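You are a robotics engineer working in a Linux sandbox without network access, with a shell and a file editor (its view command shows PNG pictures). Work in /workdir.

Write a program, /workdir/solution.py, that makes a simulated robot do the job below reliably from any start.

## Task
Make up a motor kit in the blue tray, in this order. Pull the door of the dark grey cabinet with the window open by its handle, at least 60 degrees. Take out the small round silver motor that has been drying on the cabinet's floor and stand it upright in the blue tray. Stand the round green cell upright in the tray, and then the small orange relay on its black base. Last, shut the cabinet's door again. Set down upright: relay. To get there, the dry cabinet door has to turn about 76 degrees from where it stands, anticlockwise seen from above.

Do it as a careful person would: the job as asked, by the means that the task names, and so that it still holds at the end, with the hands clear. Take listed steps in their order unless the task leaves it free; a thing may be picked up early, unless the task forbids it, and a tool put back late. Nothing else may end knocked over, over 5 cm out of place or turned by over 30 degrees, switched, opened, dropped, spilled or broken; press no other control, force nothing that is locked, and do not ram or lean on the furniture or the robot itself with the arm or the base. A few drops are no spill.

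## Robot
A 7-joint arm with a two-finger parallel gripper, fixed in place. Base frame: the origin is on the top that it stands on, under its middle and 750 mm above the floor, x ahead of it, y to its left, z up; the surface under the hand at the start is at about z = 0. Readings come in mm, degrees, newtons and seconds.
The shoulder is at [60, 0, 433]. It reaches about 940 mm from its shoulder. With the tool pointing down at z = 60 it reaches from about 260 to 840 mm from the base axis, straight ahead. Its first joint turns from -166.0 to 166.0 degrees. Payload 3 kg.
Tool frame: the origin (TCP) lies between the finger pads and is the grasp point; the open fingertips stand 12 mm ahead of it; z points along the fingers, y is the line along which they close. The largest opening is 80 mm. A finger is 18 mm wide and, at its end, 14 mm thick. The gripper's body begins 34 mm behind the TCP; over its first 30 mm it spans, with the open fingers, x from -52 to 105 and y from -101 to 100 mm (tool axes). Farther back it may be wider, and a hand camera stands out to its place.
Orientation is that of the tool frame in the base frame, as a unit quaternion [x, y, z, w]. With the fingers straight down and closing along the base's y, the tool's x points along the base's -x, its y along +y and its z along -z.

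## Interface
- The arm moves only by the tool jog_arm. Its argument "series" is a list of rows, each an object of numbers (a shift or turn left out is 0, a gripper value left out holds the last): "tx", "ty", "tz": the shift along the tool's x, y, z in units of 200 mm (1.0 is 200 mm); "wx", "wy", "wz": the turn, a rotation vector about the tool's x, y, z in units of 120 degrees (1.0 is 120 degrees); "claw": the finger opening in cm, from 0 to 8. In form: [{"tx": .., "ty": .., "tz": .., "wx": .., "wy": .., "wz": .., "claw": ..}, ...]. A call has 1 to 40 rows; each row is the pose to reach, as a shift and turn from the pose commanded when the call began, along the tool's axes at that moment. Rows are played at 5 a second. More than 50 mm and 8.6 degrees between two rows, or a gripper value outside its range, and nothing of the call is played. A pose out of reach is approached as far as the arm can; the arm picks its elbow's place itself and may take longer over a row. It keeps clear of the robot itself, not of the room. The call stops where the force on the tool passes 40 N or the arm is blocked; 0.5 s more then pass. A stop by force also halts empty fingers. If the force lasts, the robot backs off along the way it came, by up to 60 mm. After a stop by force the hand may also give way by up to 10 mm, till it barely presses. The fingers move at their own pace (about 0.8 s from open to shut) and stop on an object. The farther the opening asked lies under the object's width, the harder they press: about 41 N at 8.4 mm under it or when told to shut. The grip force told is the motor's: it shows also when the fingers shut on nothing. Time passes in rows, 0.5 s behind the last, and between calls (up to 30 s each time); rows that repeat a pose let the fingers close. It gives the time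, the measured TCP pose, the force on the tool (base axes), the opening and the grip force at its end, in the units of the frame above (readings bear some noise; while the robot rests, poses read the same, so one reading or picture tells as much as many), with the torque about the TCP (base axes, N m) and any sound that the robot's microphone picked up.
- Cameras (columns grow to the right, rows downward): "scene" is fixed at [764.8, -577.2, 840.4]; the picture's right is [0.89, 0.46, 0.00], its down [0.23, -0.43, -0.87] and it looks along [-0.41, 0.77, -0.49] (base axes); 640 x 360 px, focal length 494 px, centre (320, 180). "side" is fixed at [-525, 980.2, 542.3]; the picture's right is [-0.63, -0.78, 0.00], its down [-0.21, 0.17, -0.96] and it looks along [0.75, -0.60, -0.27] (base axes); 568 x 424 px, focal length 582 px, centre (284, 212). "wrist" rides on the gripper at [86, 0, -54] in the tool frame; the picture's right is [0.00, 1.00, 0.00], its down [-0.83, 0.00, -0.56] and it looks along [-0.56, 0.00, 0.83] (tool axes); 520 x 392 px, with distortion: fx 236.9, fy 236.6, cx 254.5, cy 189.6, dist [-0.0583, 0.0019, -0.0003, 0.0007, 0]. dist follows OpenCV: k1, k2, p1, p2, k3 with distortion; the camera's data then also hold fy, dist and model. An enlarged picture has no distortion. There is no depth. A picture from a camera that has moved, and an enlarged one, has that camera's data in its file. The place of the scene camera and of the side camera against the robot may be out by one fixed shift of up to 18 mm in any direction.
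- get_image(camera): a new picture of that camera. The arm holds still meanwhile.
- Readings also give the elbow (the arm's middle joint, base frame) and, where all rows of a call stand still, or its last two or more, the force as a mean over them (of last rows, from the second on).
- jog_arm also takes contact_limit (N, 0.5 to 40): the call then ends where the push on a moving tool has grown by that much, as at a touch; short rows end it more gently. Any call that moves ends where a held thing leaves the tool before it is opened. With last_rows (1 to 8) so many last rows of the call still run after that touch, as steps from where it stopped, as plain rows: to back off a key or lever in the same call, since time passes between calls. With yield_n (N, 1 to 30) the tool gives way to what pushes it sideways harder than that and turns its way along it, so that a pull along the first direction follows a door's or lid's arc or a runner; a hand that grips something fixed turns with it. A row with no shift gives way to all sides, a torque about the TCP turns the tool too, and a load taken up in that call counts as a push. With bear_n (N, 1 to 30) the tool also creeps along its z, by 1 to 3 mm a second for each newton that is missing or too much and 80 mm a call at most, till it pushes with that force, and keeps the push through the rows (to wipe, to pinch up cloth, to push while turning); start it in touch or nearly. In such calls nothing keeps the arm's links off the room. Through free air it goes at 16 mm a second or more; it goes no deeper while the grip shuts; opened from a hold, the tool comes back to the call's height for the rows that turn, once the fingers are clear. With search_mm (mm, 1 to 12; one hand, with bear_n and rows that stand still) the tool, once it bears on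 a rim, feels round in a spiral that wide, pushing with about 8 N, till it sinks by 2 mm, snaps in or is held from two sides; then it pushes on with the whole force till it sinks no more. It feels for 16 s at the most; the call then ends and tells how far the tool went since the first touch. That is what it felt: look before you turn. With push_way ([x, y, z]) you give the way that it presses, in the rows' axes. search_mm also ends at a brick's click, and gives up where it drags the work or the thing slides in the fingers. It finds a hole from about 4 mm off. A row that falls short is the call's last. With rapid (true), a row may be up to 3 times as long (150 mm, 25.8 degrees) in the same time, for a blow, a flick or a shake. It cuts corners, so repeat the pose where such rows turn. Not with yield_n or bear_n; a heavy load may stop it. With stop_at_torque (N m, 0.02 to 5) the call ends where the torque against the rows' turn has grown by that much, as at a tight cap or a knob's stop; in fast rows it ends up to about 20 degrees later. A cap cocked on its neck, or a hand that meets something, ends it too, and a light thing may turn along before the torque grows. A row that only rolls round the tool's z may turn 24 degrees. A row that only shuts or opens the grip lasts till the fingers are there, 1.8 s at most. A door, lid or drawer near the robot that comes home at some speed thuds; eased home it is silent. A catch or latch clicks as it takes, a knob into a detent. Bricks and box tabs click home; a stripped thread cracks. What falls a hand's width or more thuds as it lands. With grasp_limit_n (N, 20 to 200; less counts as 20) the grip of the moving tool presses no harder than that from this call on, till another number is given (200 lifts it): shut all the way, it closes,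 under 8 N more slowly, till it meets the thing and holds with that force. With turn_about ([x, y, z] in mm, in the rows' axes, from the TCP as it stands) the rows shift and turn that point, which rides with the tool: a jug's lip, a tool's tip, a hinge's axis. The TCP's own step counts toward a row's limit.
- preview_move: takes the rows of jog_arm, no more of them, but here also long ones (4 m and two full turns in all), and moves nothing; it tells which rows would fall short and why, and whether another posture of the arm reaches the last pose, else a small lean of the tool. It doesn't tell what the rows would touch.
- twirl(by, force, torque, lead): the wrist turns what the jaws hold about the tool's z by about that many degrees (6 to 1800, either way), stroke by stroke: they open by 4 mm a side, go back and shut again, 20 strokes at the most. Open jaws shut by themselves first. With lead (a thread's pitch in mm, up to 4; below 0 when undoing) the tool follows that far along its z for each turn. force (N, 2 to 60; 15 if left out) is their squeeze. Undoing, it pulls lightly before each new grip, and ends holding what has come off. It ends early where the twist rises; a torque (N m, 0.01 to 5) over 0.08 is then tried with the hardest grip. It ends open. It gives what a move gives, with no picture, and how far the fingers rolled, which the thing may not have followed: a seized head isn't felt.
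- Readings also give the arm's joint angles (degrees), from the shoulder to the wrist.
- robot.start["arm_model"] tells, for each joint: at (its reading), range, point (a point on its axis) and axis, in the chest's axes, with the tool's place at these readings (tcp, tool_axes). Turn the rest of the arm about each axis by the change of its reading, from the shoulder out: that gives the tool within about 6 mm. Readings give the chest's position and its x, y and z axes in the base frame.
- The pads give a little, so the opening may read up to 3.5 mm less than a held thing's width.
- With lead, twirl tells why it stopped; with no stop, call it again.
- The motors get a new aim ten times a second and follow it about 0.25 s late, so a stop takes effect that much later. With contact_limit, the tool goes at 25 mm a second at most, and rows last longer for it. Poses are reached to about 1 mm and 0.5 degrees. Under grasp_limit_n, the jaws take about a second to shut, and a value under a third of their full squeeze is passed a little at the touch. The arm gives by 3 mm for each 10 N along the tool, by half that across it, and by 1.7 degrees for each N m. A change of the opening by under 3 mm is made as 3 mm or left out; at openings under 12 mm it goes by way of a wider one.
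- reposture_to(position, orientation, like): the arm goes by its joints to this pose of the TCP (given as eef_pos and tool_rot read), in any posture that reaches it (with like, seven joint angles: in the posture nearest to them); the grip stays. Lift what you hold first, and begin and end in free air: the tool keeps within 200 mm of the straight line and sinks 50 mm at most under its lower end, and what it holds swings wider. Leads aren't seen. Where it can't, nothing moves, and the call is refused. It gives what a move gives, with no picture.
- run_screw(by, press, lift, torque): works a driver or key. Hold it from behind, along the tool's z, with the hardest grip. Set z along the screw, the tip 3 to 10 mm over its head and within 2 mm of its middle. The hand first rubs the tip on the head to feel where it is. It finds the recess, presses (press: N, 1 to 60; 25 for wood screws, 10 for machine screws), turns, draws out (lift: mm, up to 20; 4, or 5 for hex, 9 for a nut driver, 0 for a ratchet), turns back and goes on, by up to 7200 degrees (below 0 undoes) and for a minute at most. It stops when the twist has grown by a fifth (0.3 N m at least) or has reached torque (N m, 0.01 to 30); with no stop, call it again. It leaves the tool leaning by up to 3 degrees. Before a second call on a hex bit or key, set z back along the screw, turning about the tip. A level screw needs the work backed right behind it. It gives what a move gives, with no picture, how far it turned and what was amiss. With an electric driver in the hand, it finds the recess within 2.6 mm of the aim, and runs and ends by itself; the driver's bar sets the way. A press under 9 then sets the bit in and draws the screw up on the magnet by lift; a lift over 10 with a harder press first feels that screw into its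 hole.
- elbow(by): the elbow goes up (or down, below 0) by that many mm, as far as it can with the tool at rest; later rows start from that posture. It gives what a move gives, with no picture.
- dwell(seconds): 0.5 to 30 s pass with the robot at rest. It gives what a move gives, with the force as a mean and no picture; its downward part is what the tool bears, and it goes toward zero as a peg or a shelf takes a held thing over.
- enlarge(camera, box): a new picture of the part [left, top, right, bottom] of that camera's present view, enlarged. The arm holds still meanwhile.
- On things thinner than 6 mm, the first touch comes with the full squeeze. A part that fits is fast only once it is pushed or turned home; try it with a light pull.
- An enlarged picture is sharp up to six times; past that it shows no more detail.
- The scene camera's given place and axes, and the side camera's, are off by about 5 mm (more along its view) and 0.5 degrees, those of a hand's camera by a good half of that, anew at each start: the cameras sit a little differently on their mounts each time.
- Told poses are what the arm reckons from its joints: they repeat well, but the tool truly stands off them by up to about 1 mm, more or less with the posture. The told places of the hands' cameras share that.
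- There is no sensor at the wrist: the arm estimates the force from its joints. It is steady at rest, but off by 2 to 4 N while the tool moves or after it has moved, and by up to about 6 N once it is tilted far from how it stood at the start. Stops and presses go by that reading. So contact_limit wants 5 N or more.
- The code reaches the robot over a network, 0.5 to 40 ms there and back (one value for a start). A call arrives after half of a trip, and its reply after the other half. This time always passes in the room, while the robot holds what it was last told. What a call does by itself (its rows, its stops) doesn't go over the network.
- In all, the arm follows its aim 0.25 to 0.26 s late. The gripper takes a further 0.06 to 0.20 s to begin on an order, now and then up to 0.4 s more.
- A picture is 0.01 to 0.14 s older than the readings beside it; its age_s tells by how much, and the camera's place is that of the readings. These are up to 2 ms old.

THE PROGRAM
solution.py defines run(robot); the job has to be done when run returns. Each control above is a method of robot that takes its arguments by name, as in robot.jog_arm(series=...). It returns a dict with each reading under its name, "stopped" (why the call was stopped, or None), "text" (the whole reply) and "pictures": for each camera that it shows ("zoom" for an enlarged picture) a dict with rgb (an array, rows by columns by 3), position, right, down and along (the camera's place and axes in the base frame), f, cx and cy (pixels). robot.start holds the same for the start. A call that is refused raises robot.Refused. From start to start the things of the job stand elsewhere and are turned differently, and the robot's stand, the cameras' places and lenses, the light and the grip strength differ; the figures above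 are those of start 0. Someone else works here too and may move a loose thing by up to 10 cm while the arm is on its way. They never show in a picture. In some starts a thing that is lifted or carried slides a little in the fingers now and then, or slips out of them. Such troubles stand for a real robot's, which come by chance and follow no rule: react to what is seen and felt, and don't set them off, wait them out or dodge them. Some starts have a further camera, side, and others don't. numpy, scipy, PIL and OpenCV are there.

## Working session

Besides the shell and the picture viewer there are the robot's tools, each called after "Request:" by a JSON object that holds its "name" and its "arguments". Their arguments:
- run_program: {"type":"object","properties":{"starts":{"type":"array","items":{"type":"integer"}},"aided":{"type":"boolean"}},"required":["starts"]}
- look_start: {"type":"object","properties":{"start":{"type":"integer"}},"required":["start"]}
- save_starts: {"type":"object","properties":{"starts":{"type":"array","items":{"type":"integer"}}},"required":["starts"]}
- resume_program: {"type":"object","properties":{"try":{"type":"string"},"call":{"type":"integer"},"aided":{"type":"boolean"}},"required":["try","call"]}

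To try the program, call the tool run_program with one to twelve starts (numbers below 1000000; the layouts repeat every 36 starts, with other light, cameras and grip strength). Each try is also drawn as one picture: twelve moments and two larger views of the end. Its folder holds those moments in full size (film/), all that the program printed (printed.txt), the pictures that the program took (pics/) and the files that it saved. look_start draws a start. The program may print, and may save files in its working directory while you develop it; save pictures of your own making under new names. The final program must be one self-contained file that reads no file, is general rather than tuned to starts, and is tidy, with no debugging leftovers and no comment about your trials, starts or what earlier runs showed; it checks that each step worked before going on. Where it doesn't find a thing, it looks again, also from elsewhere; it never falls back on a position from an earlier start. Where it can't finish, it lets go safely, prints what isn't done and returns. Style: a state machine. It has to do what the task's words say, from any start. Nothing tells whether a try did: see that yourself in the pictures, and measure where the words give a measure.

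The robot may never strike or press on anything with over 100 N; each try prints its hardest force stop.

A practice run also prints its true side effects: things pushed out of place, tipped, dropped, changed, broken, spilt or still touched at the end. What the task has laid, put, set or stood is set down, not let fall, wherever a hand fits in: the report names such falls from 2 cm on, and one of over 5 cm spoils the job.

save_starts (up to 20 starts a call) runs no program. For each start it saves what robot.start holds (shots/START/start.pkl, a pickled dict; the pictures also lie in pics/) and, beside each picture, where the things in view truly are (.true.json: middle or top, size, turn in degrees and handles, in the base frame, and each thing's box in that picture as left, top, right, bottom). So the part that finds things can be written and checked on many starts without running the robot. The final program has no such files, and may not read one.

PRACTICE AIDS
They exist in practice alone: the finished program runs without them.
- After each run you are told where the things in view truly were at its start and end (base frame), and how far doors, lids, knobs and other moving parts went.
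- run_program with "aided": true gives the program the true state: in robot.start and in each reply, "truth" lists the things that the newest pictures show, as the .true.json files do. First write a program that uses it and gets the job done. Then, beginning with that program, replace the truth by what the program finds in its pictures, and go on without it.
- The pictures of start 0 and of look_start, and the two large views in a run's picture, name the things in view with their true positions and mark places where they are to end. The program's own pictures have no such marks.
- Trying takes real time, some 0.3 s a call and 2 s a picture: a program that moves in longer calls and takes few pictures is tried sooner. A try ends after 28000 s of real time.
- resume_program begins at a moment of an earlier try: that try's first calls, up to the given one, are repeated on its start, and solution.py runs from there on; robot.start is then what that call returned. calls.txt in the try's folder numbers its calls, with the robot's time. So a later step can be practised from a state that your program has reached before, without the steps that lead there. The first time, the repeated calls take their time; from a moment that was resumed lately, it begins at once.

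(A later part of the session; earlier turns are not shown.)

```bash
cd /workdir; cut -c1-170 runs/010_start36/log.txt | grep -v '^[0-9]* repo' | head -170
```

```text
STATE find_cabinet  
   locate_cabinet 0.35 [629.3 320.    0. ] 45.0
2 PIC 0
   camera_correction [ 0.  -1.1  1.3]
   locate_cabinet 0.39 [630.3 317.    0. ] 45.0
5 PIC 1
   measure_cabinet 0.49 [634.3 316.4   0. ] 45.3
STATE find_door  
8 PIC 2
   measure_door (np.float64(0.0), np.float64(0.45188257098197937))
11 PIC 3
   measure_door (np.float64(0.0), np.float64(0.22256769239902496))
STATE survey  
14 PIC 4
   find_tray 0.76 [368.4 461.9   0. ] 48.5
   find_part relay 0.56 [412.5 279.5   0. ] 61.5; 0.54 [412.6 279.7   0. ] 242.5; 0.31 [165.2 -38.4   0. ] 133.5
   find_part cell 0.51 [345.8 321.6   0. ] 0.0; 0.31 [469.2 109.7   0. ] 0.0; 0.26 [ 214.1 -146.3    0. ] 0.0
STATE open_door  
15 jog_ 62.5 [318.4 249.5 371.6] [ 54. -28.  -3. 156. -22.  56. -71.] F [0.4, -0.8, -1.6] w 32.3 0.0   
20 jog_ 72.5 [369.  521.9 269.7] [  62.   21.    1.  116.  148.    3. -150.] F [-1.2, -2.9, 2.3] w 32.3 0.0   
21 jog_ 73.8 [367.6 522.5 269.5] [  63.   21.    1.  116.  148.    3. -150.] F [-0.6, -0.8, 0.0] w 9.9 40.1   
22 jog_ 75.6 [333.4 468.9 269.4] [  55.   11.    8.  133.  132.   12. -143.] F [-1.5, 0.9, -0.2] w 9.9 39.9   
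23 jog_ 77.3 [309.9 409.5 269.7] [  52.    2.    7.  147.  116.   22. -139.] F [-2.7, 0.0, 1.5] w 9.9 39.8   
24 jog_ 79.0 [297.9 347.4 269.4] [  47.   -6.    4.  157.   98.   32. -137.] F [-3.7, 0.8, -1.5] w 9.9 39.4   
25 jog_ 80.7 [298.  283.2 269.6] [  40.  -12.   -2.  163.   78.   43. -138.] F [-4.3, 0.5, -0.3] w 9.9 40.3   
26 jog_ 82.4 [310.4 220.8 269.4] [  33.  -12.   -9.  163.   58.   53. -142.] F [-3.3, -1.2, -0.6] w 9.9 39.6   
27 jog_ 84.1 [334.2 161.1 269.4] [  26.   -8.  -15.  157.   42.   63. -149.] F [-4.1, -2.6, 2.5] w 9.9 39.9   
28 jog_ 85.8 [368.6 108.3 269.5] [  23.   -0.  -18.  147.   30.   72. -157.] F [-3.7, -2.1, 0.9] w 9.9 39.8   
29 jog_ 87.3 [368.8 108.1 269.4] [  23.   -0.  -18.  147.   30.   72. -157.] F [0.1, 0.7, -4.4] w 32.0 0.0   
30 jog_ 88.8 [395.1  90.5 300. ] [  21.   -1.  -20.  142.   27.   78. -156.] F [0.5, -0.2, -4.5] w 32.0 0.0   
STATE locate motor 
36 PIC 5
   find_part motor 0.48 [502.6 498.8 100. ] 0.0; 0.09 [717.  399.8 100. ] 0.0; 0.08 [377.8 564.8   0. ] 0.0
STATE pick motor 
37 jog_ 106.3 [501.4 451.7 254.3] [ 51.  23.  -4. 128.  11.   1.  -8.] F [0.0, -1.9, -1.0] w 51.0 0.0   
   truth damp motor [565.0, 533.0, 125.0] yaw -134.0 tilt 0 [100.0, 149.0]
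39 PIC 6
   fit_part motor 0.06 [499.9 490.4 100. ] 0.0
SETBACK the motor is no longer where it was
STATE recover motor 
40 jog_ 114.8 [477.7 455.3 241.8] [ 20.  26.  22. 130. -26.  -3.   4.] F [-0.2, -1.2, -1.9] w 51.0 0.1   
STATE locate motor 
42 PIC 7
   find_part motor 0.44 [568.4 533.4 100. ] 0.0; 0.16 [408.1 574.2 100. ] 0.0; 0.13 [402.4 562.2   0. ] 0.0
STATE pick motor 
STATE open_door motor 
43 jog_ 147.6 [455.3 451.4 258.2] [ 29.  20.  13. 131. -49.   3.  43.] F [-0.3, -2.5, -0.7] w 32.0 0.0   
48 jog_ 158.4 [370.7 108.7 289.8] [  10.  -14.   -5.  158.   36.   58. -141.] F [-0.7, -1.2, -0.5] w 32.0 0.1   
49 jog_ 159.8 [368.8 107.1 289.8] [  10.  -14.   -5.  158.   36.   59. -141.] F [-6.6, -4.8, -0.8] w 9.9 39.8   
50 jog_ 161.4 [375.   99.6 289.7] [  10.  -13.   -6.  156.   34.   60. -142.] F [-7.4, -6.3, -1.2] w 9.9 39.9   
51 jog_ 163.2 [381.6  92.1 289.7] [   9.  -12.   -7.  155.   32.   61. -144.] F [-3.3, -2.4, -2.3] w 9.9 39.8   
52 jog_ 164.9 [388.7  84.5 289.7] [   9.  -10.   -7.  153.   31.   62. -145.] F [-5.4, -5.2, -1.7] w 9.9 39.9   
53 jog_ 166.6 [395.2  77.6 289.7] [   8.   -8.   -8.  151.   29.   63. -147.] F [-0.2, -1.1, -2.2] w 9.9 40.1   
54 jog_ 168.3 [403.   70.3 289.8] [   8.   -7.   -8.  149.   28.   64. -148.] F [0.8, -0.2, -2.3] w 9.9 39.8   
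55 jog_ 170.0 [410.1  63.9 289.6] [   8.   -5.   -9.  147.   27.   66. -150.] F [0.1, 0.0, 0.2] w 9.9 40.4   
56 jog_ 171.7 [417.9  57.5 289.6] [   7.   -4.   -9.  145.   26.   67. -151.] F [-0.9, -1.0, -2.9] w 9.9 40.4   
57 jog_ 172.8 [417.8  57.6 289.5] [   7.   -4.   -9.  145.   26.   67. -151.] F [-0.7, -1.5, -3.4] w 32.0 0.0   
58 jog_ 174.3 [435.4  39.3 326.1] [   6.   -5.  -10.  140.   23.   73. -150.] F [0.9, -0.3, -3.6] w 32.0 0.1   
STATE locate motor 
64 PIC 8
   find_part motor 0.53 [567.4 534.6 100. ] 0.0; 0.11 [674.5 363.  100. ] 0.0; 0.09 [694.9 460.3 100. ] 0.0
STATE pick motor 
SETBACK the motor is out of reach
STATE recover motor 
65 jog_ 217.0 [479.6 443.3 292.5] [ 45.  17.   6. 136.  23. -12. -20.] F [1.4, -2.1, 0.3] w 32.0 0.0   
STATE locate motor 
67 PIC 9
   find_part motor 0.47 [564.4 529.1 100. ] 0.0; 0.09 [767.  448.7 100. ] 0.0; 0.08 [564.  592.8 100. ] 0.0
STATE pick motor 
SETBACK the motor is out of reach
STATE recover motor 
68 jog_ 251.3 [478.7 444.3 292.3] [ 46.  18.   6. 136.  23. -12. -19.] F [2.3, -1.7, -0.1] w 32.0 0.1   
STATE locate motor 
70 PIC 10
   find_part motor 0.46 [566.7 533.  100. ] 0.0; 0.12 [404.5 581.8 100. ] 0.0; 0.09 [671.5 358.8 100. ] 0.0
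STATE pick motor 
SETBACK the motor is out of reach
STATE recover motor 
71 jog_ 285.6 [475.8 439.6 292.1] [ 45.  17.   6. 137.  22. -13. -19.] F [0.2, -1.8, -0.3] w 32.0 0.2   
STATE locate motor 
73 PIC 11
   find_part motor 0.49 [566.7 532.4 100. ] 0.0; 0.13 [405.4 578.4 100. ] 0.0; 0.10 [678.1 362.3 100. ] 0.0
STATE pick motor 
SETBACK the motor is out of reach
STATE recover motor 
74 jog_ 320.0 [478.1 442.9 292. ] [ 46.  17.   6. 136.  22. -12. -18.] F [-0.4, -0.3, -0.4] w 32.0 0.0   
STATE locate motor 
76 PIC 12
   find_part motor 0.52 [567.  534.1 100. ] 0.0; 0.11 [408.6 566.2 100. ] 0.0; 0.09 [570.2 411.8 100. ] 0.0
STATE pick motor 
SETBACK the motor is out of reach
STATE recover motor 
77 jog_ 354.5 [477.6 442.4 291.9] [ 46.  17.   6. 136.  22. -12. -18.] F [1.8, -0.5, -1.0] w 32.0 0.1   
STATE locate motor 
79 PIC 13
   find_part motor 0.51 [567.9 532.9 100. ] 0.0; 0.12 [620.  574.6 100. ] 0.0; 0.10 [677.  363.5 100. ] 0.0
STATE pick motor 
SETBACK the motor is out of reach
STATE recover motor 
80 jog_ 388.8 [477.8 444.4 291.8] [ 46.  17.   5. 136.  22. -12. -18.] F [0.3, -1.1, -0.1] w 32.0 0.1   
STATE locate motor 
82 PIC 14
   find_part motor 0.45 [563.7 529.  100. ] 0.0; 0.09 [671.9 362.5 100. ] 0.0; 0.08 [567.6 590.  100. ] 0.0
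STATE pick motor 
SETBACK the motor is out of reach
STATE recover motor 
83 jog_ 423.1 [478.7 442.7 292.2] [ 46.  17.   5. 136.  21. -12. -17.] F [1.2, -2.1, -1.4] w 32.0 0.1   
STATE locate motor 
85 PIC 15
   find_part motor 0.45 [567.2 533.1 100. ] 0.0; 0.15 [405.6 578.6 100. ] 0.0; 0.11 [673.4 358.1 100. ] 0.0
STATE pick motor 
SETBACK the motor is out of reach
STATE recover motor 
86 jog_ 457.4 [474.6 439.2 292.6] [ 45.  17.   6. 137.  21. -13. -17.] F [1.8, -2.9, -0.7] w 32.0 0.0   
STATE locate cell 
88 PIC 16
   find_part cell 0.63 [346.2 319.6   0. ] 0.0; 0.15 [383.5 185.2   0. ] 0.0; 0.13 [396.1 419.3   3. ] 0.0
STATE pick cell 
89 jog_ 464.2 [342.5 318.4 175.2] [ 48.  12.  -0. 153.  -0.  12.   6.] F [1.3, 0.2, -0.5] w 50.0 0.2   
91 PIC 17
   fit_part cell 0.66 [345.5 318.2   0. ] 0.0
92 jog_ 476.7 [345.7 317.5  30.8] [ 48.  42.  -0. 145.  -1. -18.  -1.] F [0.0, -1.2, -0.5] w 50.0 0.1   
93 jog_ 478.0 [345.6 317.5  30.8] [ 48.  42.  -0. 145.  -1. -18.  -1.] F [-0.2, -1.1, -0.3] w 25.8 39.7   
   truth cell with a tab [346.0, 319.0, 25.0] yaw -154.0 tilt 0 [0.0, 50.0]
94 jog_ 480.1 [343.4 315.5  77.9] [ 47.  33.   1. 150.  -2. -13.  -1.] F [0.2, -0.6, -3.6] w 25.8 40.3   
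   truth cell with a tab [344.0, 317.0, 72.0] yaw -153.0 tilt 1 [47.0, 97.0]
STATE carry cell (1, 31, 10, 'into_tray')
95 jog_ 486.7 [383.5 479.3  75.8] [ 60.  42.  -3. 122.   2.   5.   7.] F [0.8, -1.0, -0.9] w 25.8 40.2   
   truth cell with a tab [384.0, 481.0, 70.0] yaw -155.0 tilt 0 [45.0, 95.0]
96 PIC 18
   find_tray 0.27 [350.4 438.4   0. ] 47.7
STATE set_down cell (1, 31, 10, 'into_tray')
97 jog_ 494.5 [384.4 479.5  33.8] [ 59.  49.  -3. 119.   2.   2.   7.] F [0.6, -0.6, -1.5] w 25.8 39.5 stopped in row 33: the force on the tool changed by as much as was 
   truth cell with a tab [385.0, 481.0, 28.0] yaw -155.0 tilt 0 [3.0, 53.0]
98 jog_ 495.6 [384.  478.8  36.7] [ 59.  48.  -3. 119.   2.   2.   7.] F [0.9, -0.7, -1.4] w 25.8 39.8   
   truth cell with a tab [384.0, 480.0, 31.0] yaw -155.0 tilt 0 [6.0, 56.0]
99 jog_ 497.1 [384.2 479.2  33.8] [ 59.  49.  -3. 119.   2.   2.   7.] F [1.1, -0.2, 1.4] w 25.8 40.1 stopped in row 5: the force on the tool changed by as much as was as
   truth cell with a tab [384.0, 480.0, 28.0] yaw -155.0 tilt 0 [3.0, 53.0]
100 jog_ 498.2 [384.2 479.2  33.7] [ 59.  49.  -3. 119.   2.   2.   7.] F [1.0, -0.1, 1.2] w 39.8 0.1   
101 jog_ 500.1 [378.2 474.1 102.9] [ 59.  37.  -3. 126.   2.   7.   7.] F [0.5, 0.0, -2.1] w 39.8 0.0   
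STATE check_kit cell 
103 PIC 19
   find_tray 0.73 [369.7 459.9   0. ] 47.7
   find_part cell 0.72 [385.5 479.4   3. ] 0.0; 0.52 [379.2 469.5  16. ] 53.0 LYING; 0.47 [409.  509.2  16. ] 232.0 LYING
STATE locate relay 
105 PIC 20
   find_part relay 0.64 [414. 277.   0.] 61.5; 0.50 [413.6 277.    0. ] 242.5; 0.31 [415.9 271.5   0. ] 330.5
STATE pick relay 
106 jog_ 511.3 [408.6 279.  162.7] [ 53.  17. -12. 148.   7.  13.  30.] F [0.1, -2.0, -1.3] w 39.8 0.0   
108 PIC 21
   fit_part relay 0.69 [412.8 277.3   0. ] 61.5
109 jog_ 521.8 [412.4 277.7  17.4] [ 34.  43.   2. 131. -28.  16.  -9.] F [1.1, 0.2, -2.3] w 39.8 0.1   
110 jog_ 523.5 [412.4 277.6  17.3] [ 34.  43.   2. 131. -28.  16.  -9.] F [1.1, 0.1, -2.1] w 20.7 40.4   
   truth open relay [412.0, 279.0, 13.0] yaw 72.0 tilt 1 [0.0, 27.0]
111 jog_ 525.6 [414.1 280.8  64.6] [ 31.  35.   6. 134. -25.  21. -11.] F [1.0, 0.1, -3.9] w 20.7 40.3   
   truth open relay [414.0, 282.0, 61.0] yaw 72.0 tilt 1 [47.0, 74.0]
STATE carry relay (1, 17.5, -10, 'into_tray')
112 jog_ 535.0 [354.  442.8  82.7] [ 33.  40.  18. 124. -66.  18. -88.] F [1.0, -1.7, -1.1] w 20.7 40.1   
   truth open relay [352.0, 443.0, 78.0] yaw -162.0 tilt 1 [65.0, 92.0]
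113 jog_ 536.1 [354.3 442.4  62.6] [ 34.  43.  16. 122. -69.  17. -86.] F [0.3, -0.8, -0.5] w 20.7 40.2   
   truth open relay [353.0, 443.0, 59.0] yaw -162.0 tilt 1 [45.0, 72.0]
114 PIC 22
   find_tray 0.57 [369.2 459.2   0. ] 48.7
STATE set_down relay (1, 17.5, -10, 'into_tray')
115 jog_ 543.4 [353.8 444.2  20. ] [ 38.  50.  12. 118. -74.  14. -81.] F [1.7, -2.5, 0.7] w 20.7 39.8 stopped in row 31: the force on the tool changed by as much as was 
   truth open relay [352.0, 444.0, 16.0] yaw -162.0 tilt 0 [3.0, 29.0]
116 jog_ 544.5 [353.6 443.2  22.7] [ 38.  49.  12. 118. -73.  15. -81.] F [-0.4, -2.2, -2.1] w 20.7 40.2   
   truth open relay [352.0, 443.0, 19.0] yaw -162.0 tilt 0 [6.0, 32.0]
117 jog_ 546.0 [353.9 443.7  19.8] [ 38.  50.  12. 118. -74.  14. -81.] F [-0.3, -1.5, -1.1] w 20.7 40.3 stopped in row 5: the force on the tool changed by as much as was
   truth open relay [352.0, 444.0, 16.0] yaw -162.0 tilt 0 [3.0, 29.0]
```

View /workdir/runs/010_start36/film.png

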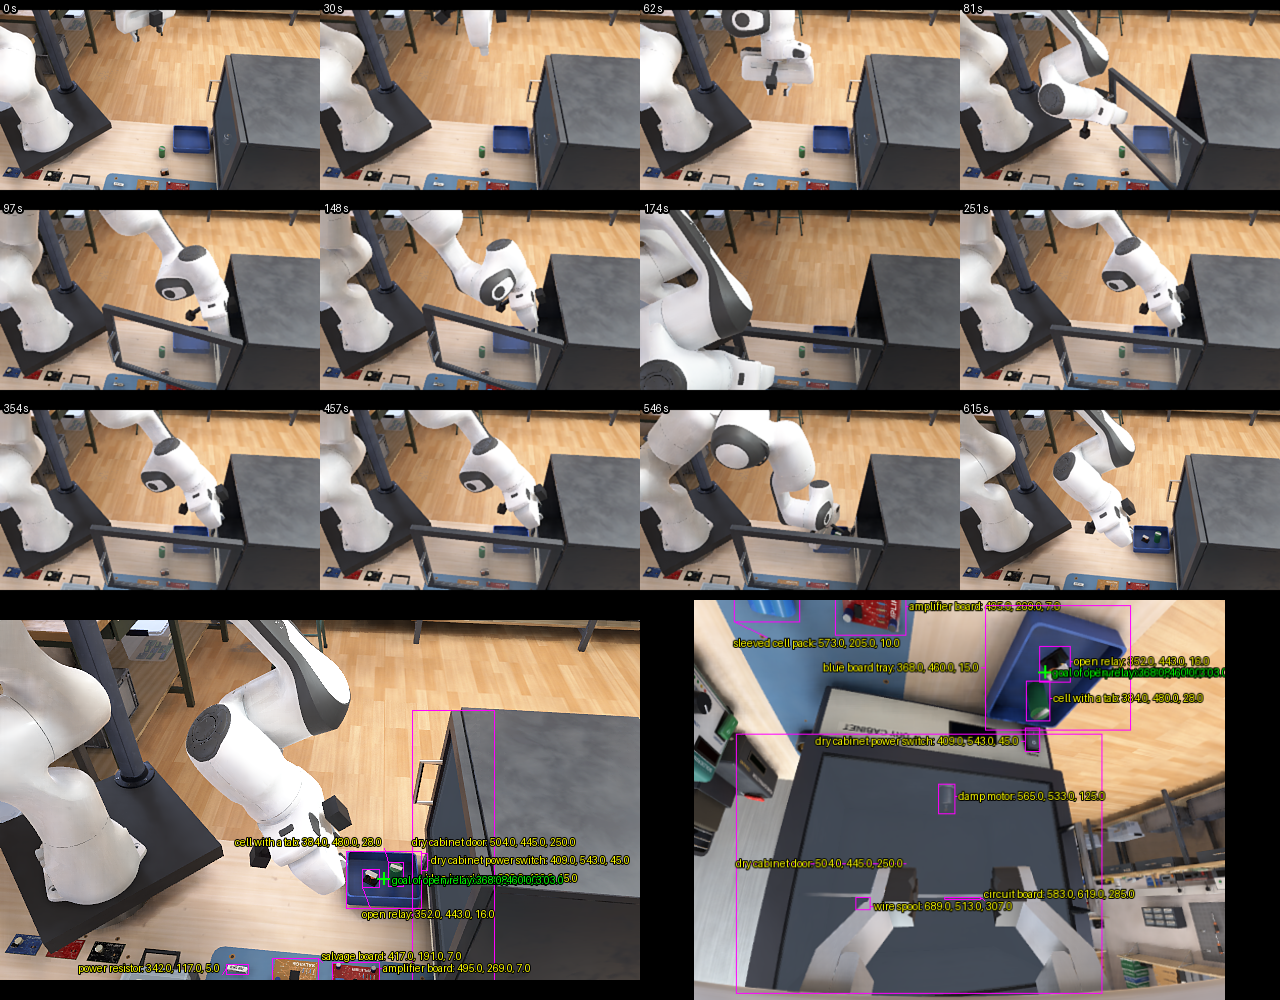

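```bash
cd /workdir; cut -c1-150 runs/010_start36/log.txt | grep -v '^[0-9]* repo' | sed -n '171,260p'; echo; grep -v '^[0-9]* repo\|^[0-9]* jog_' runs/010_start40/log.txt | cut -c1-150
```

```text
118 jog_ 547.1 [353.3 442.9  20. ] [ 38.  50.  12. 118. -74.  14. -81.] F [0.6, -0.6, -3.4] w 30.6 0.2   
   truth open relay [352.0, 443.0, 16.0] yaw -162.0 tilt 0 [3.0, 29.0]
119 jog_ 549.0 [348.5 440.   89.9] [ 32.  39.  19. 126. -65.  18. -89.] F [-0.4, -1.6, -1.7] w 30.6 0.0   
STATE check_kit relay 
121 PIC 23
   find_tray 0.71 [369.7 459.4   0. ] 47.8
   find_part relay 0.53 [353.5 442.3   3. ] 18.5; 0.52 [353.5 442.5   3. ] 200.0; 0.31 [380.2 470.3  18.3] 72.0 LYING
   find_part cell 0.70 [385.7 479.3   3. ] 0.0; 0.46 [378.4 465.9  16. ] 58.5 LYING; 0.44 [404.5 507.7  16. ] 237.0 LYING
STATE shut_door  
122 jog_ 555.5 [359.1 446.5 164. ] [ 36.  26.  17. 133. -29.  16.  27.] F [-0.3, -2.8, -0.9] w 30.6 0.1   
127 jog_ 569.5 [419.1  58.6 289.2] [   1.   -2.   -2.  143.   22.   69. -155.] F [0.4, -0.9, -1.9] w 30.6 0.0   
128 jog_ 570.8 [418.   57.1 289. ] [   1.   -2.   -2.  143.   22.   70. -156.] F [-2.9, -4.5, -1.5] w 9.9 40.1   
129 jog_ 572.5 [368.  108.6 289.1] [   4.  -12.    1.  156.   33.   62. -146.] F [-2.2, -5.0, -3.8] w 9.9 40.1   
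130 jog_ 574.2 [330.2 169.3 289.1] [  11.  -20.    7.  165.   48.   54. -135.] F [-2.8, -5.0, -2.7] w 9.9 40.1   
131 jog_ 575.9 [305.6 237.3 289.2] [  19.  -23.   17.  168.   68.   44. -125.] F [-3.4, -2.7, 0.4] w 9.9 39.6   
132 jog_ 577.6 [296.4 308.4 289. ] [  26.  -18.   27.  163.   86.   29. -116.] F [-4.2, -3.9, -4.5] w 9.9 39.8   
133 jog_ 579.3 [302.1 379.2 288.9] [  30.   -6.   34.  152.   98.   12. -110.] F [-3.0, -3.3, -5.7] w 9.9 39.6   
134 jog_ 581.1 [323.4 448.3 288.8] [  34.   10.   35.  136.  108.   -6. -109.] F [0.5, -1.8, -2.6] w 9.9 39.7   
135 jog_ 582.8 [357.9 509.6 288.8] [  44.   23.   28.  117.  112.  -19. -107.] F [-3.7, 0.7, -2.5] w 9.9 40.3   
136 jog_ 583.7 [359.5 511.6 288.8] [  44.   23.   29.  116.  113.  -19. -108.] F [-0.4, -0.5, -4.1] w 9.9 40.0   
137 jog_ 584.6 [360.6 513.3 288.8] [  44.   24.   29.  116.  113.  -20. -108.] F [-0.9, -0.4, -4.8] w 9.9 40.0   
138 jog_ 585.7 [361.4 514.3 288.9] [  43.   24.   30.  115.  113.  -20. -108.] F [-1.0, 0.0, -0.8] w 9.9 40.7   
139 jog_ 586.6 [362.4 516.  288.9] [  45.   24.   28.  115.  112.  -20. -106.] F [0.4, -1.1, -2.2] w 9.9 39.6   
140 jog_ 587.5 [364.3 518.4 288.8] [  45.   25.   28.  114.  112.  -20. -106.] F [4.6, 2.2, -1.6] w 9.9 40.1  ['heard: click'] 
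141 jog_ 588.4 [366.  520.6 288.9] [  44.   25.   28.  114.  112.  -21. -107.] F [6.3, 4.1, -0.4] w 9.9 39.9   
142 jog_ 589.3 [366.2 521.  288.9] [  44.   25.   28.  114.  112.  -21. -107.] F [3.5, 2.6, -1.6] w 9.9 40.2   
143 jog_ 590.3 [366.5 521.4 288.7] [  45.   25.   28.  113.  112.  -21. -106.] F [0.7, -2.3, -2.0] w 9.9 40.2   
144 jog_ 591.2 [366.5 521.4 288.7] [  45.   26.   28.  113.  112.  -21. -106.] F [-3.0, -6.7, -0.5] w 9.9 40.1   
145 jog_ 592.1 [366.5 521.4 288.8] [  45.   26.   28.  113.  112.  -22. -106.] F [-5.1, -11.1, -3.1] w 9.9 39.7   
146 jog_ 594.1 [366.4 521.4 288.7] [  45.   26.   28.  113.  112.  -22. -106.] F [1.1, -1.5, 0.1] w 32.0 0.0   
147 jog_ 595.6 [354.  502.9 327.6] [  35.   21.   38.  115.  121.  -24. -116.] F [1.1, -2.1, 1.0] w 32.0 0.1   
150 PIC 24
   measure_door (np.float64(0.0), np.float64(0.22645092010498047))
SETBACK the door has not stayed shut
STATE recover  
151 jog_ 603.3 [395.  257.6 332.9] [ 11. -21.  32. 160.  78.  19. -87.] F [0.7, -1.9, 0.0] w 32.0 0.0   
STATE find_door  
154 PIC 25
   measure_door (np.float64(1.0), np.float64(0.43549925088882446))
157 PIC 26
   measure_door (np.float64(0.0), np.float64(0.22279731929302216))
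real 4587 s

STATE find_cabinet  
   locate_cabinet 0.31 [ 666.8 -227.     0. ] 0.0
3 PIC 0
   camera_correction [1.  3.2 1. ]
   locate_cabinet 0.31 [ 669.8 -227.     0. ] 0.0
7 PIC 1
   measure_cabinet 0.47 [ 671.8 -223.2    0. ] 0.6
STATE find_door  
10 PIC 2
   measure_door (np.float64(1.0), np.float64(0.43743011355400085))
13 PIC 3
   measure_door (np.float64(0.0), np.float64(0.18587537109851837))
STATE survey  
16 PIC 4
   find_tray 0.54 [490.7 -17.5   0. ] 9.2
   find_part relay 0.59 [230.2 116.2   0. ] 80.0; 0.45 [230.6 116.1   0. ] 261.5; 0.35 [224.4 112.2   0. ] 178.5
   find_part cell 0.42 [ 409.  -245.8    0. ] 0.0; 0.39 [  48.8 -255.9    0. ] 0.0; 0.25 [ 448.2 -243.7    0. ] 0.0
18 PIC 5
   find_tray 0.74 [492.2 -19.    0. ] 9.2
   find_part cell 0.54 [402.7 136.8   0. ] 0.0; 0.14 [436.5  16.5   3. ] 0.0; 0.13 [541.9  33.4   3. ] 0.0
STATE open_door  
STATE locate motor 
39 PIC 6
   find_part motor 0.61 [711.6   0.8 100. ] 0.0; 0.11 [ 674.4 -236.7    0. ] 0.0; 0.10 [ 736.1 -224.1  100. ] 0.0
STATE pick motor 
42 PIC 7
   fit_part motor 0.65 [712.9   0.1 100. ] 0.0
   truth damp motor [710.0, -1.0, 125.0] yaw -180.0 tilt 0 [100.0, 149.0]
   truth damp motor [624.0, -2.0, 137.0] yaw -180.0 tilt 0 [113.0, 162.0]
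STATE carry motor (1, 30, 30, 'into_tray')
   truth damp motor [507.0, 18.0, 70.0] yaw 105.0 tilt 0 [46.0, 95.0]
47 PIC 8
   find_tray 0.49 [489.5 -21.2   0. ] 7.8
STATE set_down motor (1, 30, 30, 'into_tray')
   truth damp motor [508.0, 17.0, 28.0] yaw 105.0 tilt 0 [3.0, 52.0]
   truth damp motor [508.0, 17.0, 31.0] yaw 105.0 tilt 0 [6.0, 56.0]
   truth damp motor [508.0, 17.0, 28.0] yaw 105.0 tilt 0 [3.0, 52.0]
STATE check_kit motor 
55 PIC 9
   find_tray 0.67 [490.7 -20.    0. ] 9.2
   find_part motor 0.39 [508.   17.5   3. ] 0.0; 0.20 [514.6  45.2  16.4] 274.5 LYING; 0.19 [528.1  24.6  16.4] 200.0 LYING
STATE locate cell 
57 PIC 10
   find_part cell 0.52 [403.8 136.    0. ] 0.0; 0.26 [495.2  24.3   3. ] 0.0; 0.09 [502.5  -9.4   3. ] 0.0
STATE pick cell 
   truth cell with a tab [343.0, 119.0, 25.0] yaw 54.0 tilt 0 [0.0, 50.0]
60 PIC 11
   fit_part cell 0.08 [396.9 140.3   0. ] 0.0
SETBACK the cell is no longer where it was
STATE recover cell 
   truth cell with a tab [323.0, 114.0, 25.0] yaw 56.0 tilt 0 [0.0, 50.0]
STATE locate cell 
63 PIC 12
   find_part cell 0.68 [323.7 113.9   0. ] 0.0; 0.26 [495.4  24.    3. ] 0.0; 0.10 [501.1  -9.    3. ] 0.0
STATE pick cell 
66 PIC 13
   fit_part cell 0.63 [323.5 114.7   0. ] 0.0
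   truth cell with a tab [324.0, 114.0, 25.0] yaw 55.0 tilt 0 [0.0, 50.0]
   truth cell with a tab [324.0, 113.0, 72.0] yaw 55.0 tilt 0 [47.0, 97.0]
STATE carry cell (1, 31, 0, 'into_tray')
   truth cell with a tab [518.0, -47.0, 69.0] yaw 59.0 tilt 0 [44.0, 94.0]
71 PIC 14
   find_tray 0.52 [491.5 -18.2   0. ] 8.5
STATE set_down cell (1, 31, 0, 'into_tray')
   truth cell with a tab [519.0, -47.0, 28.0] yaw 59.0 tilt 0 [3.0, 53.0]
   truth cell with a tab [519.0, -47.0, 31.0] yaw 59.0 tilt 0 [6.0, 56.0]
   truth cell with a tab [519.0, -47.0, 28.0] yaw 59.0 tilt 0 [3.0, 53.0]
STATE check_kit cell 
78 PIC 15
   find_tray 0.64 [490.7 -20.    0. ] 9.2
   find_part motor 0.42 [508.   17.5   3. ] 0.0; 0.20 [528.1  25.   16.4] 200.0 LYING; 0.20 [514.9  45.2  16.4] 274.5 LYING
   find_part cell 0.57 [519.5 -46.8   3. ] 0.0; 0.28 [495.6 -42.2  16. ] -13.0 LYING; 0.27 [544.1 -52.2  16. ] 171.0 LYING
STATE locate relay 
81 PIC 16
   find_part relay 0.59 [232.7 116.    0. ] 82.5; 0.51 [233.2 116.1   0. ] 261.5; 0.26 [230.1 119.3   0. ] 178.5
STATE pick relay 
85 PIC 17
   fit_part relay 0.74 [232.7 115.6   0. ] 80.0
   truth open relay [232.0, 116.0, 13.0] yaw 82.0 tilt 1 [0.0, 26.0]
   truth open relay [231.0, 116.0, 59.0] yaw 82.0 tilt 1 [46.0, 73.0]
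STATE carry relay (0, 17.5, 0, 'into_tray')
   truth open relay [467.0, -23.0, 77.0] yaw 114.0 tilt 1 [64.0, 90.0]
   truth open relay [466.0, -23.0, 57.0] yaw 114.0 tilt 1 [44.0, 70.0]
91 PIC 18
   find_tray 0.38 [492.5 -18.5   0. ] 8.5
STATE set_down relay (0, 17.5, 0, 'into_tray')
   truth open relay [467.0, -24.0, 16.0] yaw 114.0 tilt 1 [3.0, 29.0]
   truth open relay [467.0, -23.0, 19.0] yaw 114.0 tilt 1 [6.0, 33.0]
   truth open relay [467.0, -24.0, 16.0] yaw 114.0 tilt 1 [3.0, 29.0]
   truth open relay [464.0, -18.0, 16.0] yaw 113.0 tilt 0 [3.0, 29.0]
   truth open relay [464.0, -19.0, 16.0] yaw 112.0 tilt 0 [3.0, 29.0]
STATE check_kit relay 
98 PIC 19
   find_tray 0.61 [490.7 -20.5   0. ] 9.2
   find_part relay 0.70 [465.  -18.9   3. ] 112.0; 0.64 [465.  -18.9   3. ] 291.0; 0.29 [470.4 -31.2  18.3] 109.5 LYING
   find_part motor 0.41 [508.4  17.1   3. ] 0.0; 0.21 [528.6  24.7  16.4] 200.0 LYING; 0.20 [489.9  11.1  16.4] 19.0 LYING
   find_part cell 0.57 [519.8 -46.9   3. ] 0.0; 0.27 [494.7 -48.   16. ] -5.5 LYING; 0.27 [512.  -55.2  16. ] 56.0 LYING
STATE shut_door  
126 PIC 20
   measure_door (np.float64(0.0), np.float64(0.17012891173362732))
SETBACK the door has not stayed shut
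STATE recover  
STATE find_door  
130 PIC 21
   measure_door (np.float64(0.0), np.float64(0.44493210315704346))
133 PIC 22
   measure_door (np.float64(0.0), np.float64(0.17638394236564636))
real 2569 s
```

```bash
cd /workdir; ls -la --time-style=full-iso runs/010_start36 runs/010_start40 | head -30; tail -3 runs/010_start40/calls.txt | cut -c1-200
```

```text
runs/010_start36:
total 17936
drwxr-xr-x  4 agent agent     4096 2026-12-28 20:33:24.662686094 +0000 .
drwxr-xr-x 23 agent agent     4096 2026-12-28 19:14:48.626513727 +0000 ..
-rw-r--r--  1 agent agent     3310 1970-01-01 00:00:00.000000000 +0000 calls.txt
-rw-r--r--  1 agent agent 16617790 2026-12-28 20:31:13.346681295 +0000 data.pkl
drwxr-xr-x  2 agent agent     4096 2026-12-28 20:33:24.646686094 +0000 film
-rw-r--r--  1 agent agent  1617425 1970-01-01 00:00:00.000000000 +0000 film.png
-rw-r--r--  1 agent agent    20178 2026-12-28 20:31:13.338681294 +0000 log.txt
drwxr-xr-x  2 agent agent     4096 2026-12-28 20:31:12.102828010 +0000 pics
-rw-r--r--  1 agent agent      386 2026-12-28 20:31:13.338681294 +0000 printed.txt
-rw-r--r--  1 agent agent    77798 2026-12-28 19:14:45.525470592 +0000 solution.py

runs/010_start40:
total 15556
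drwxr-xr-x  4 agent agent     4096 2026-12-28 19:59:14.838611175 +0000 .
drwxr-xr-x 23 agent agent     4096 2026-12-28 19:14:48.626513727 +0000 ..
-rw-r--r--  1 agent agent     2773 1970-01-01 00:00:00.000000000 +0000 calls.txt
-rw-r--r--  1 agent agent 14155087 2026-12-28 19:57:38.542607655 +0000 data.pkl
drwxr-xr-x  2 agent agent     4096 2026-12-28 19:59:14.826611174 +0000 film
-rw-r--r--  1 agent agent  1642680 1970-01-01 00:00:00.000000000 +0000 film.png
-rw-r--r--  1 agent agent    17675 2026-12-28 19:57:38.534607655 +0000 log.txt
drwxr-xr-x  2 agent agent     4096 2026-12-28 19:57:37.348311989 +0000 pics
-rw-r--r--  1 agent agent      130 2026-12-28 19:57:38.534607655 +0000 printed.txt
-rw-r--r--  1 agent agent    77798 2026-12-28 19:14:48.632650887 +0000 solution.py
131 335.7 s reposture_to
132 338.0 s reposture_to
133 338.0 s get_image
```

```bash
cd /workdir; ls -la --time-style=full-iso runs/010_start40/pics | head -50 | awk '{print $7,$9}' | head -12; for d in runs/00[5-9]*; do echo $d $(stat -c %y $d/solution.py | cut -c12-19) $(stat -c %y $d/printed.txt | cut -c12-19) $(wc -l < $d/calls.txt) $(tail -1 $d/calls.txt); done; nproc; uptime; ps aux --sort=-%cpu | head -5
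```

```text
 
19:57:37.348311989 .
19:59:14.838611175 ..
00:00:00.000000000 000_scene.json
00:00:00.000000000 000_scene.png
00:00:00.000000000 000_side.json
00:00:00.000000000 000_side.png
00:00:00.000000000 000_wrist.json
00:00:00.000000000 000_wrist.png
00:00:00.000000000 004_wrist.json
00:00:00.000000000 004_wrist.png
00:00:00.000000000 009_wrist.json
runs/005_start0 16:42:04 16:46:10 19 19 31.5 s get_image
runs/006_start1 16:51:12 17:06:52 104 104 148.6 s get_image
runs/007_start30 17:29:49 17:35:23 50 50 58.6 s enlarge
runs/008_start36 17:58:43 18:20:14 108 108 187.5 s get_image
runs/008_start38 17:57:08 18:08:54 54 54 96.3 s jog_arm
runs/008_start40 17:57:01 18:23:08 114 114 218.7 s get_image
runs/008_start45 17:58:46 18:22:17 116 116 205.0 s get_image
runs/008_start51 17:57:05 18:24:31 126 126 238.0 s get_image
runs/008_start52 18:00:45 18:12:31 61 61 105.8 s jog_arm
runs/008_start54 17:58:43 18:15:16 82 82 142.9 s reposture_to
runs/008_start59 18:00:27 18:27:13 127 127 245.0 s get_image
runs/008_start60 17:57:08 18:22:50 115 115 217.9 s get_image
runs/008_start63 18:00:37 18:15:37 77 77 131.9 s jog_arm
runs/008_start64 18:00:30 18:08:43 38 38 69.9 s reposture_to
runs/008_start67 17:58:38 18:13:42 68 68 128.0 s reposture_to
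runs/009_start36 19:08:11 19:08:20
runs/009_start45 19:08:16 19:08:25
2
 20:35:26 up  5:06,  0 users,  load average: 0.19, 0.05, 0.06
USER       PID %CPU %MEM    VSZ   RSS TTY      STAT START   TIME COMMAND
root         1  0.2  0.3  65460 13360 ?        S<Ll 15:29   0:45 /process_api --firecracker-init --addr 0.0.0.0:2024 --max-ws-buffer-size 32768 --block-local-connections --log-vsock-port 5002 --control-vsock-port 5001 --listen-vsock-port 2024 --tcp-readiness-only --auth-required
root      3479  0.1  0.0      0     0 ?        I    20:31   0:00 [kdamond.0]
tail: cannot open 'runs/009_start36/calls.txt' for reading: No such file or directory
bash: runs/009_start45/calls.txt: No such file or directory
tail: cannot open 'runs/009_start45/calls.txt' for reading: No such file or directory
```

```bash
cd /workdir; cat dev/util.py | head -60; cat dev/v.py
```

```text
import pickle, json, glob, numpy as np, cv2
def load(s):
    st=pickle.load(open(f'/workdir/shots/{s}/start.pkl','rb'))
    T={}
    for f in glob.glob(f'/workdir/shots/{s}/pics/*.true.json'):
        for t in json.load(open(f))['things']:
            k=t['name']+('_top' if 'top' in t else '')
            T[k]=t
    return st,T
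np.set_printoptions(suppress=True,linewidth=200,precision=1)
def loadpic(f):
    c=json.load(open(f[:-4]+'.json')); c={k:(np.array(v) if isinstance(v,list) else v) for k,v in c.items()}
    c['rgb']=cv2.imread(f)[:,:,::-1].copy(); return c
def proj(c,P):
    d=np.asarray(P,float)-c['position']; z=d@c['along']; x=d@c['right']/z; y=d@c['down']/z
    if c.get('dist') is not None:
        k1,k2,p1,p2,k3=c['dist']; r2=x*x+y*y; g=1+k1*r2+k2*r2*r2
        x,y=x*g+2*p1*x*y+p2*(r2+2*x*x),y*g+p1*(r2+2*y*y)+2*p2*x*y
    return np.stack([c['cx']+c['f']*x,c['cy']+c.get('fy',c['f'])*y],-1),z
def ray(c,px):
    px=np.asarray(px,float); x=(px[...,0]-c['cx'])/c['f']; y=(px[...,1]-c['cy'])/c.get('fy',c['f'])
    if c.get('dist') is not None:
        k1,k2,p1,p2,k3=c['dist']; x0,y0=x,y
        for _ in range(10):
            r2=x*x+y*y; g=1+k1*r2+k2*r2*r2
            x,y=(x0-2*p1*x*y-p2*(r2+2*x*x))/g,(y0-p1*(r2+2*y*y)-2*p2*x*y)/g
    return x[...,None]*c['right']+y[...,None]*c['down']+c['along']
def onz(c,px,z):
    d=ray(c,px); return c['position']+d*((z-c['position'][2])/d[...,2])[...,None]
def hframe(T):
    m=T['damp motor']; a=np.radians(m['yaw']+180); R=np.array([[np.cos(a),-np.sin(a),0],[np.sin(a),np.cos(a),0],[0,0,1]])
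    o=np.array(T['dry cabinet door']['pivot'])*[1,1,0]
    return o,R
def drawline(im,c,a,b,col=(0,255,0),sc=1):
    P=np.linspace(a,b,20); px,z=proj(c,P); d=P-c['position']
    ok=(z>5)&(np.linalg.norm(d,axis=1)<2.4*z)
    px=(px*sc-0.5)*16
    for i in range(19):
        if ok[i] and ok[i+1]: cv2.line(im,tuple(px[i].astype(int).tolist()),tuple(px[i+1].astype(int).tolist()),col,1,cv2.LINE_AA,4)
def drawbox(im,c,lo,hi,o=np.zeros(3),R=np.eye(3),col=(0,255,0),sc=1):
    import itertools
    C=list(itertools.product(*zip(lo,hi)))
    for a in C:
        for b in C:
            if a<b and sum(x!=y for x,y in zip(a,b))==1: drawline(im,c,o+R@np.array(a),o+R@np.array(b),col,sc)
def big(c,sc): return cv2.resize(c['rgb'][:,:,::-1],None,fx=sc,fy=sc,interpolation=cv2.INTER_CUBIC)
import sys,time; sys.path.insert(0,'/workdir/dev')
from data import *
exec(''.join(open(f'/workdir/src/{n}.py').read() for n in '00_head 10_arm 20_world 30_plan 35_moves 50_vision'.split()))
cv2.setNumThreads(1)
NAMES={'motor':'damp motor','cell':'cell with a tab','relay':'open relay'}
def tframe(t): return Frame(np.array([*t['centre'][:2],t['foot_top_z'][0]],float),t['yaw'])
def overlay(pic,shape,frame,radius=None,px=200):
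    radius=radius or np.linalg.norm(shape.size)*0.7; P=Patch(pic,frame.to_base(shape.middle),px//2,2*radius/px,[],[])
    f=cast(shape,frame,P.eye,P.rays)[1]; e=(f!=np.roll(f,1,0))|(f!=np.roll(f,1,1)); im=P.rgb[:,:,::-1].astype(np.uint8).copy(); im[e]=(255,0,255); return im

def truecab(D,x):
    o,R=hframe([y for y in D if y['run']==x['run'] and 'damp motor' in y['truth'] and 'dry cabinet door' in y['truth']][0]['truth']); return Frame(o,heading(R[:,0]))
_c={}
def corr(D,x):
    if x['run'] not in _c:
        s=[y for y in D if y['run']==x['run'] and y['tag'].startswith('survey')][0]; _c[x['run']]=camera_correction(Picture(s['pic']),s['last']['opening'])
    return _c[x['run']]
def trueroom(D,x):
    T=x['truth']; r=Room(truecab(D,x),T['dry cabinet door']['now'])
    if 'blue board tray' in T: r.tray=tframe(T['blue board tray'])
    for p in KIT:
        if NAMES[p.name] in T and T[NAMES[p.name]]['tilt']<5: r.parts[p]=tframe(T[NAMES[p.name]])
    return r
```

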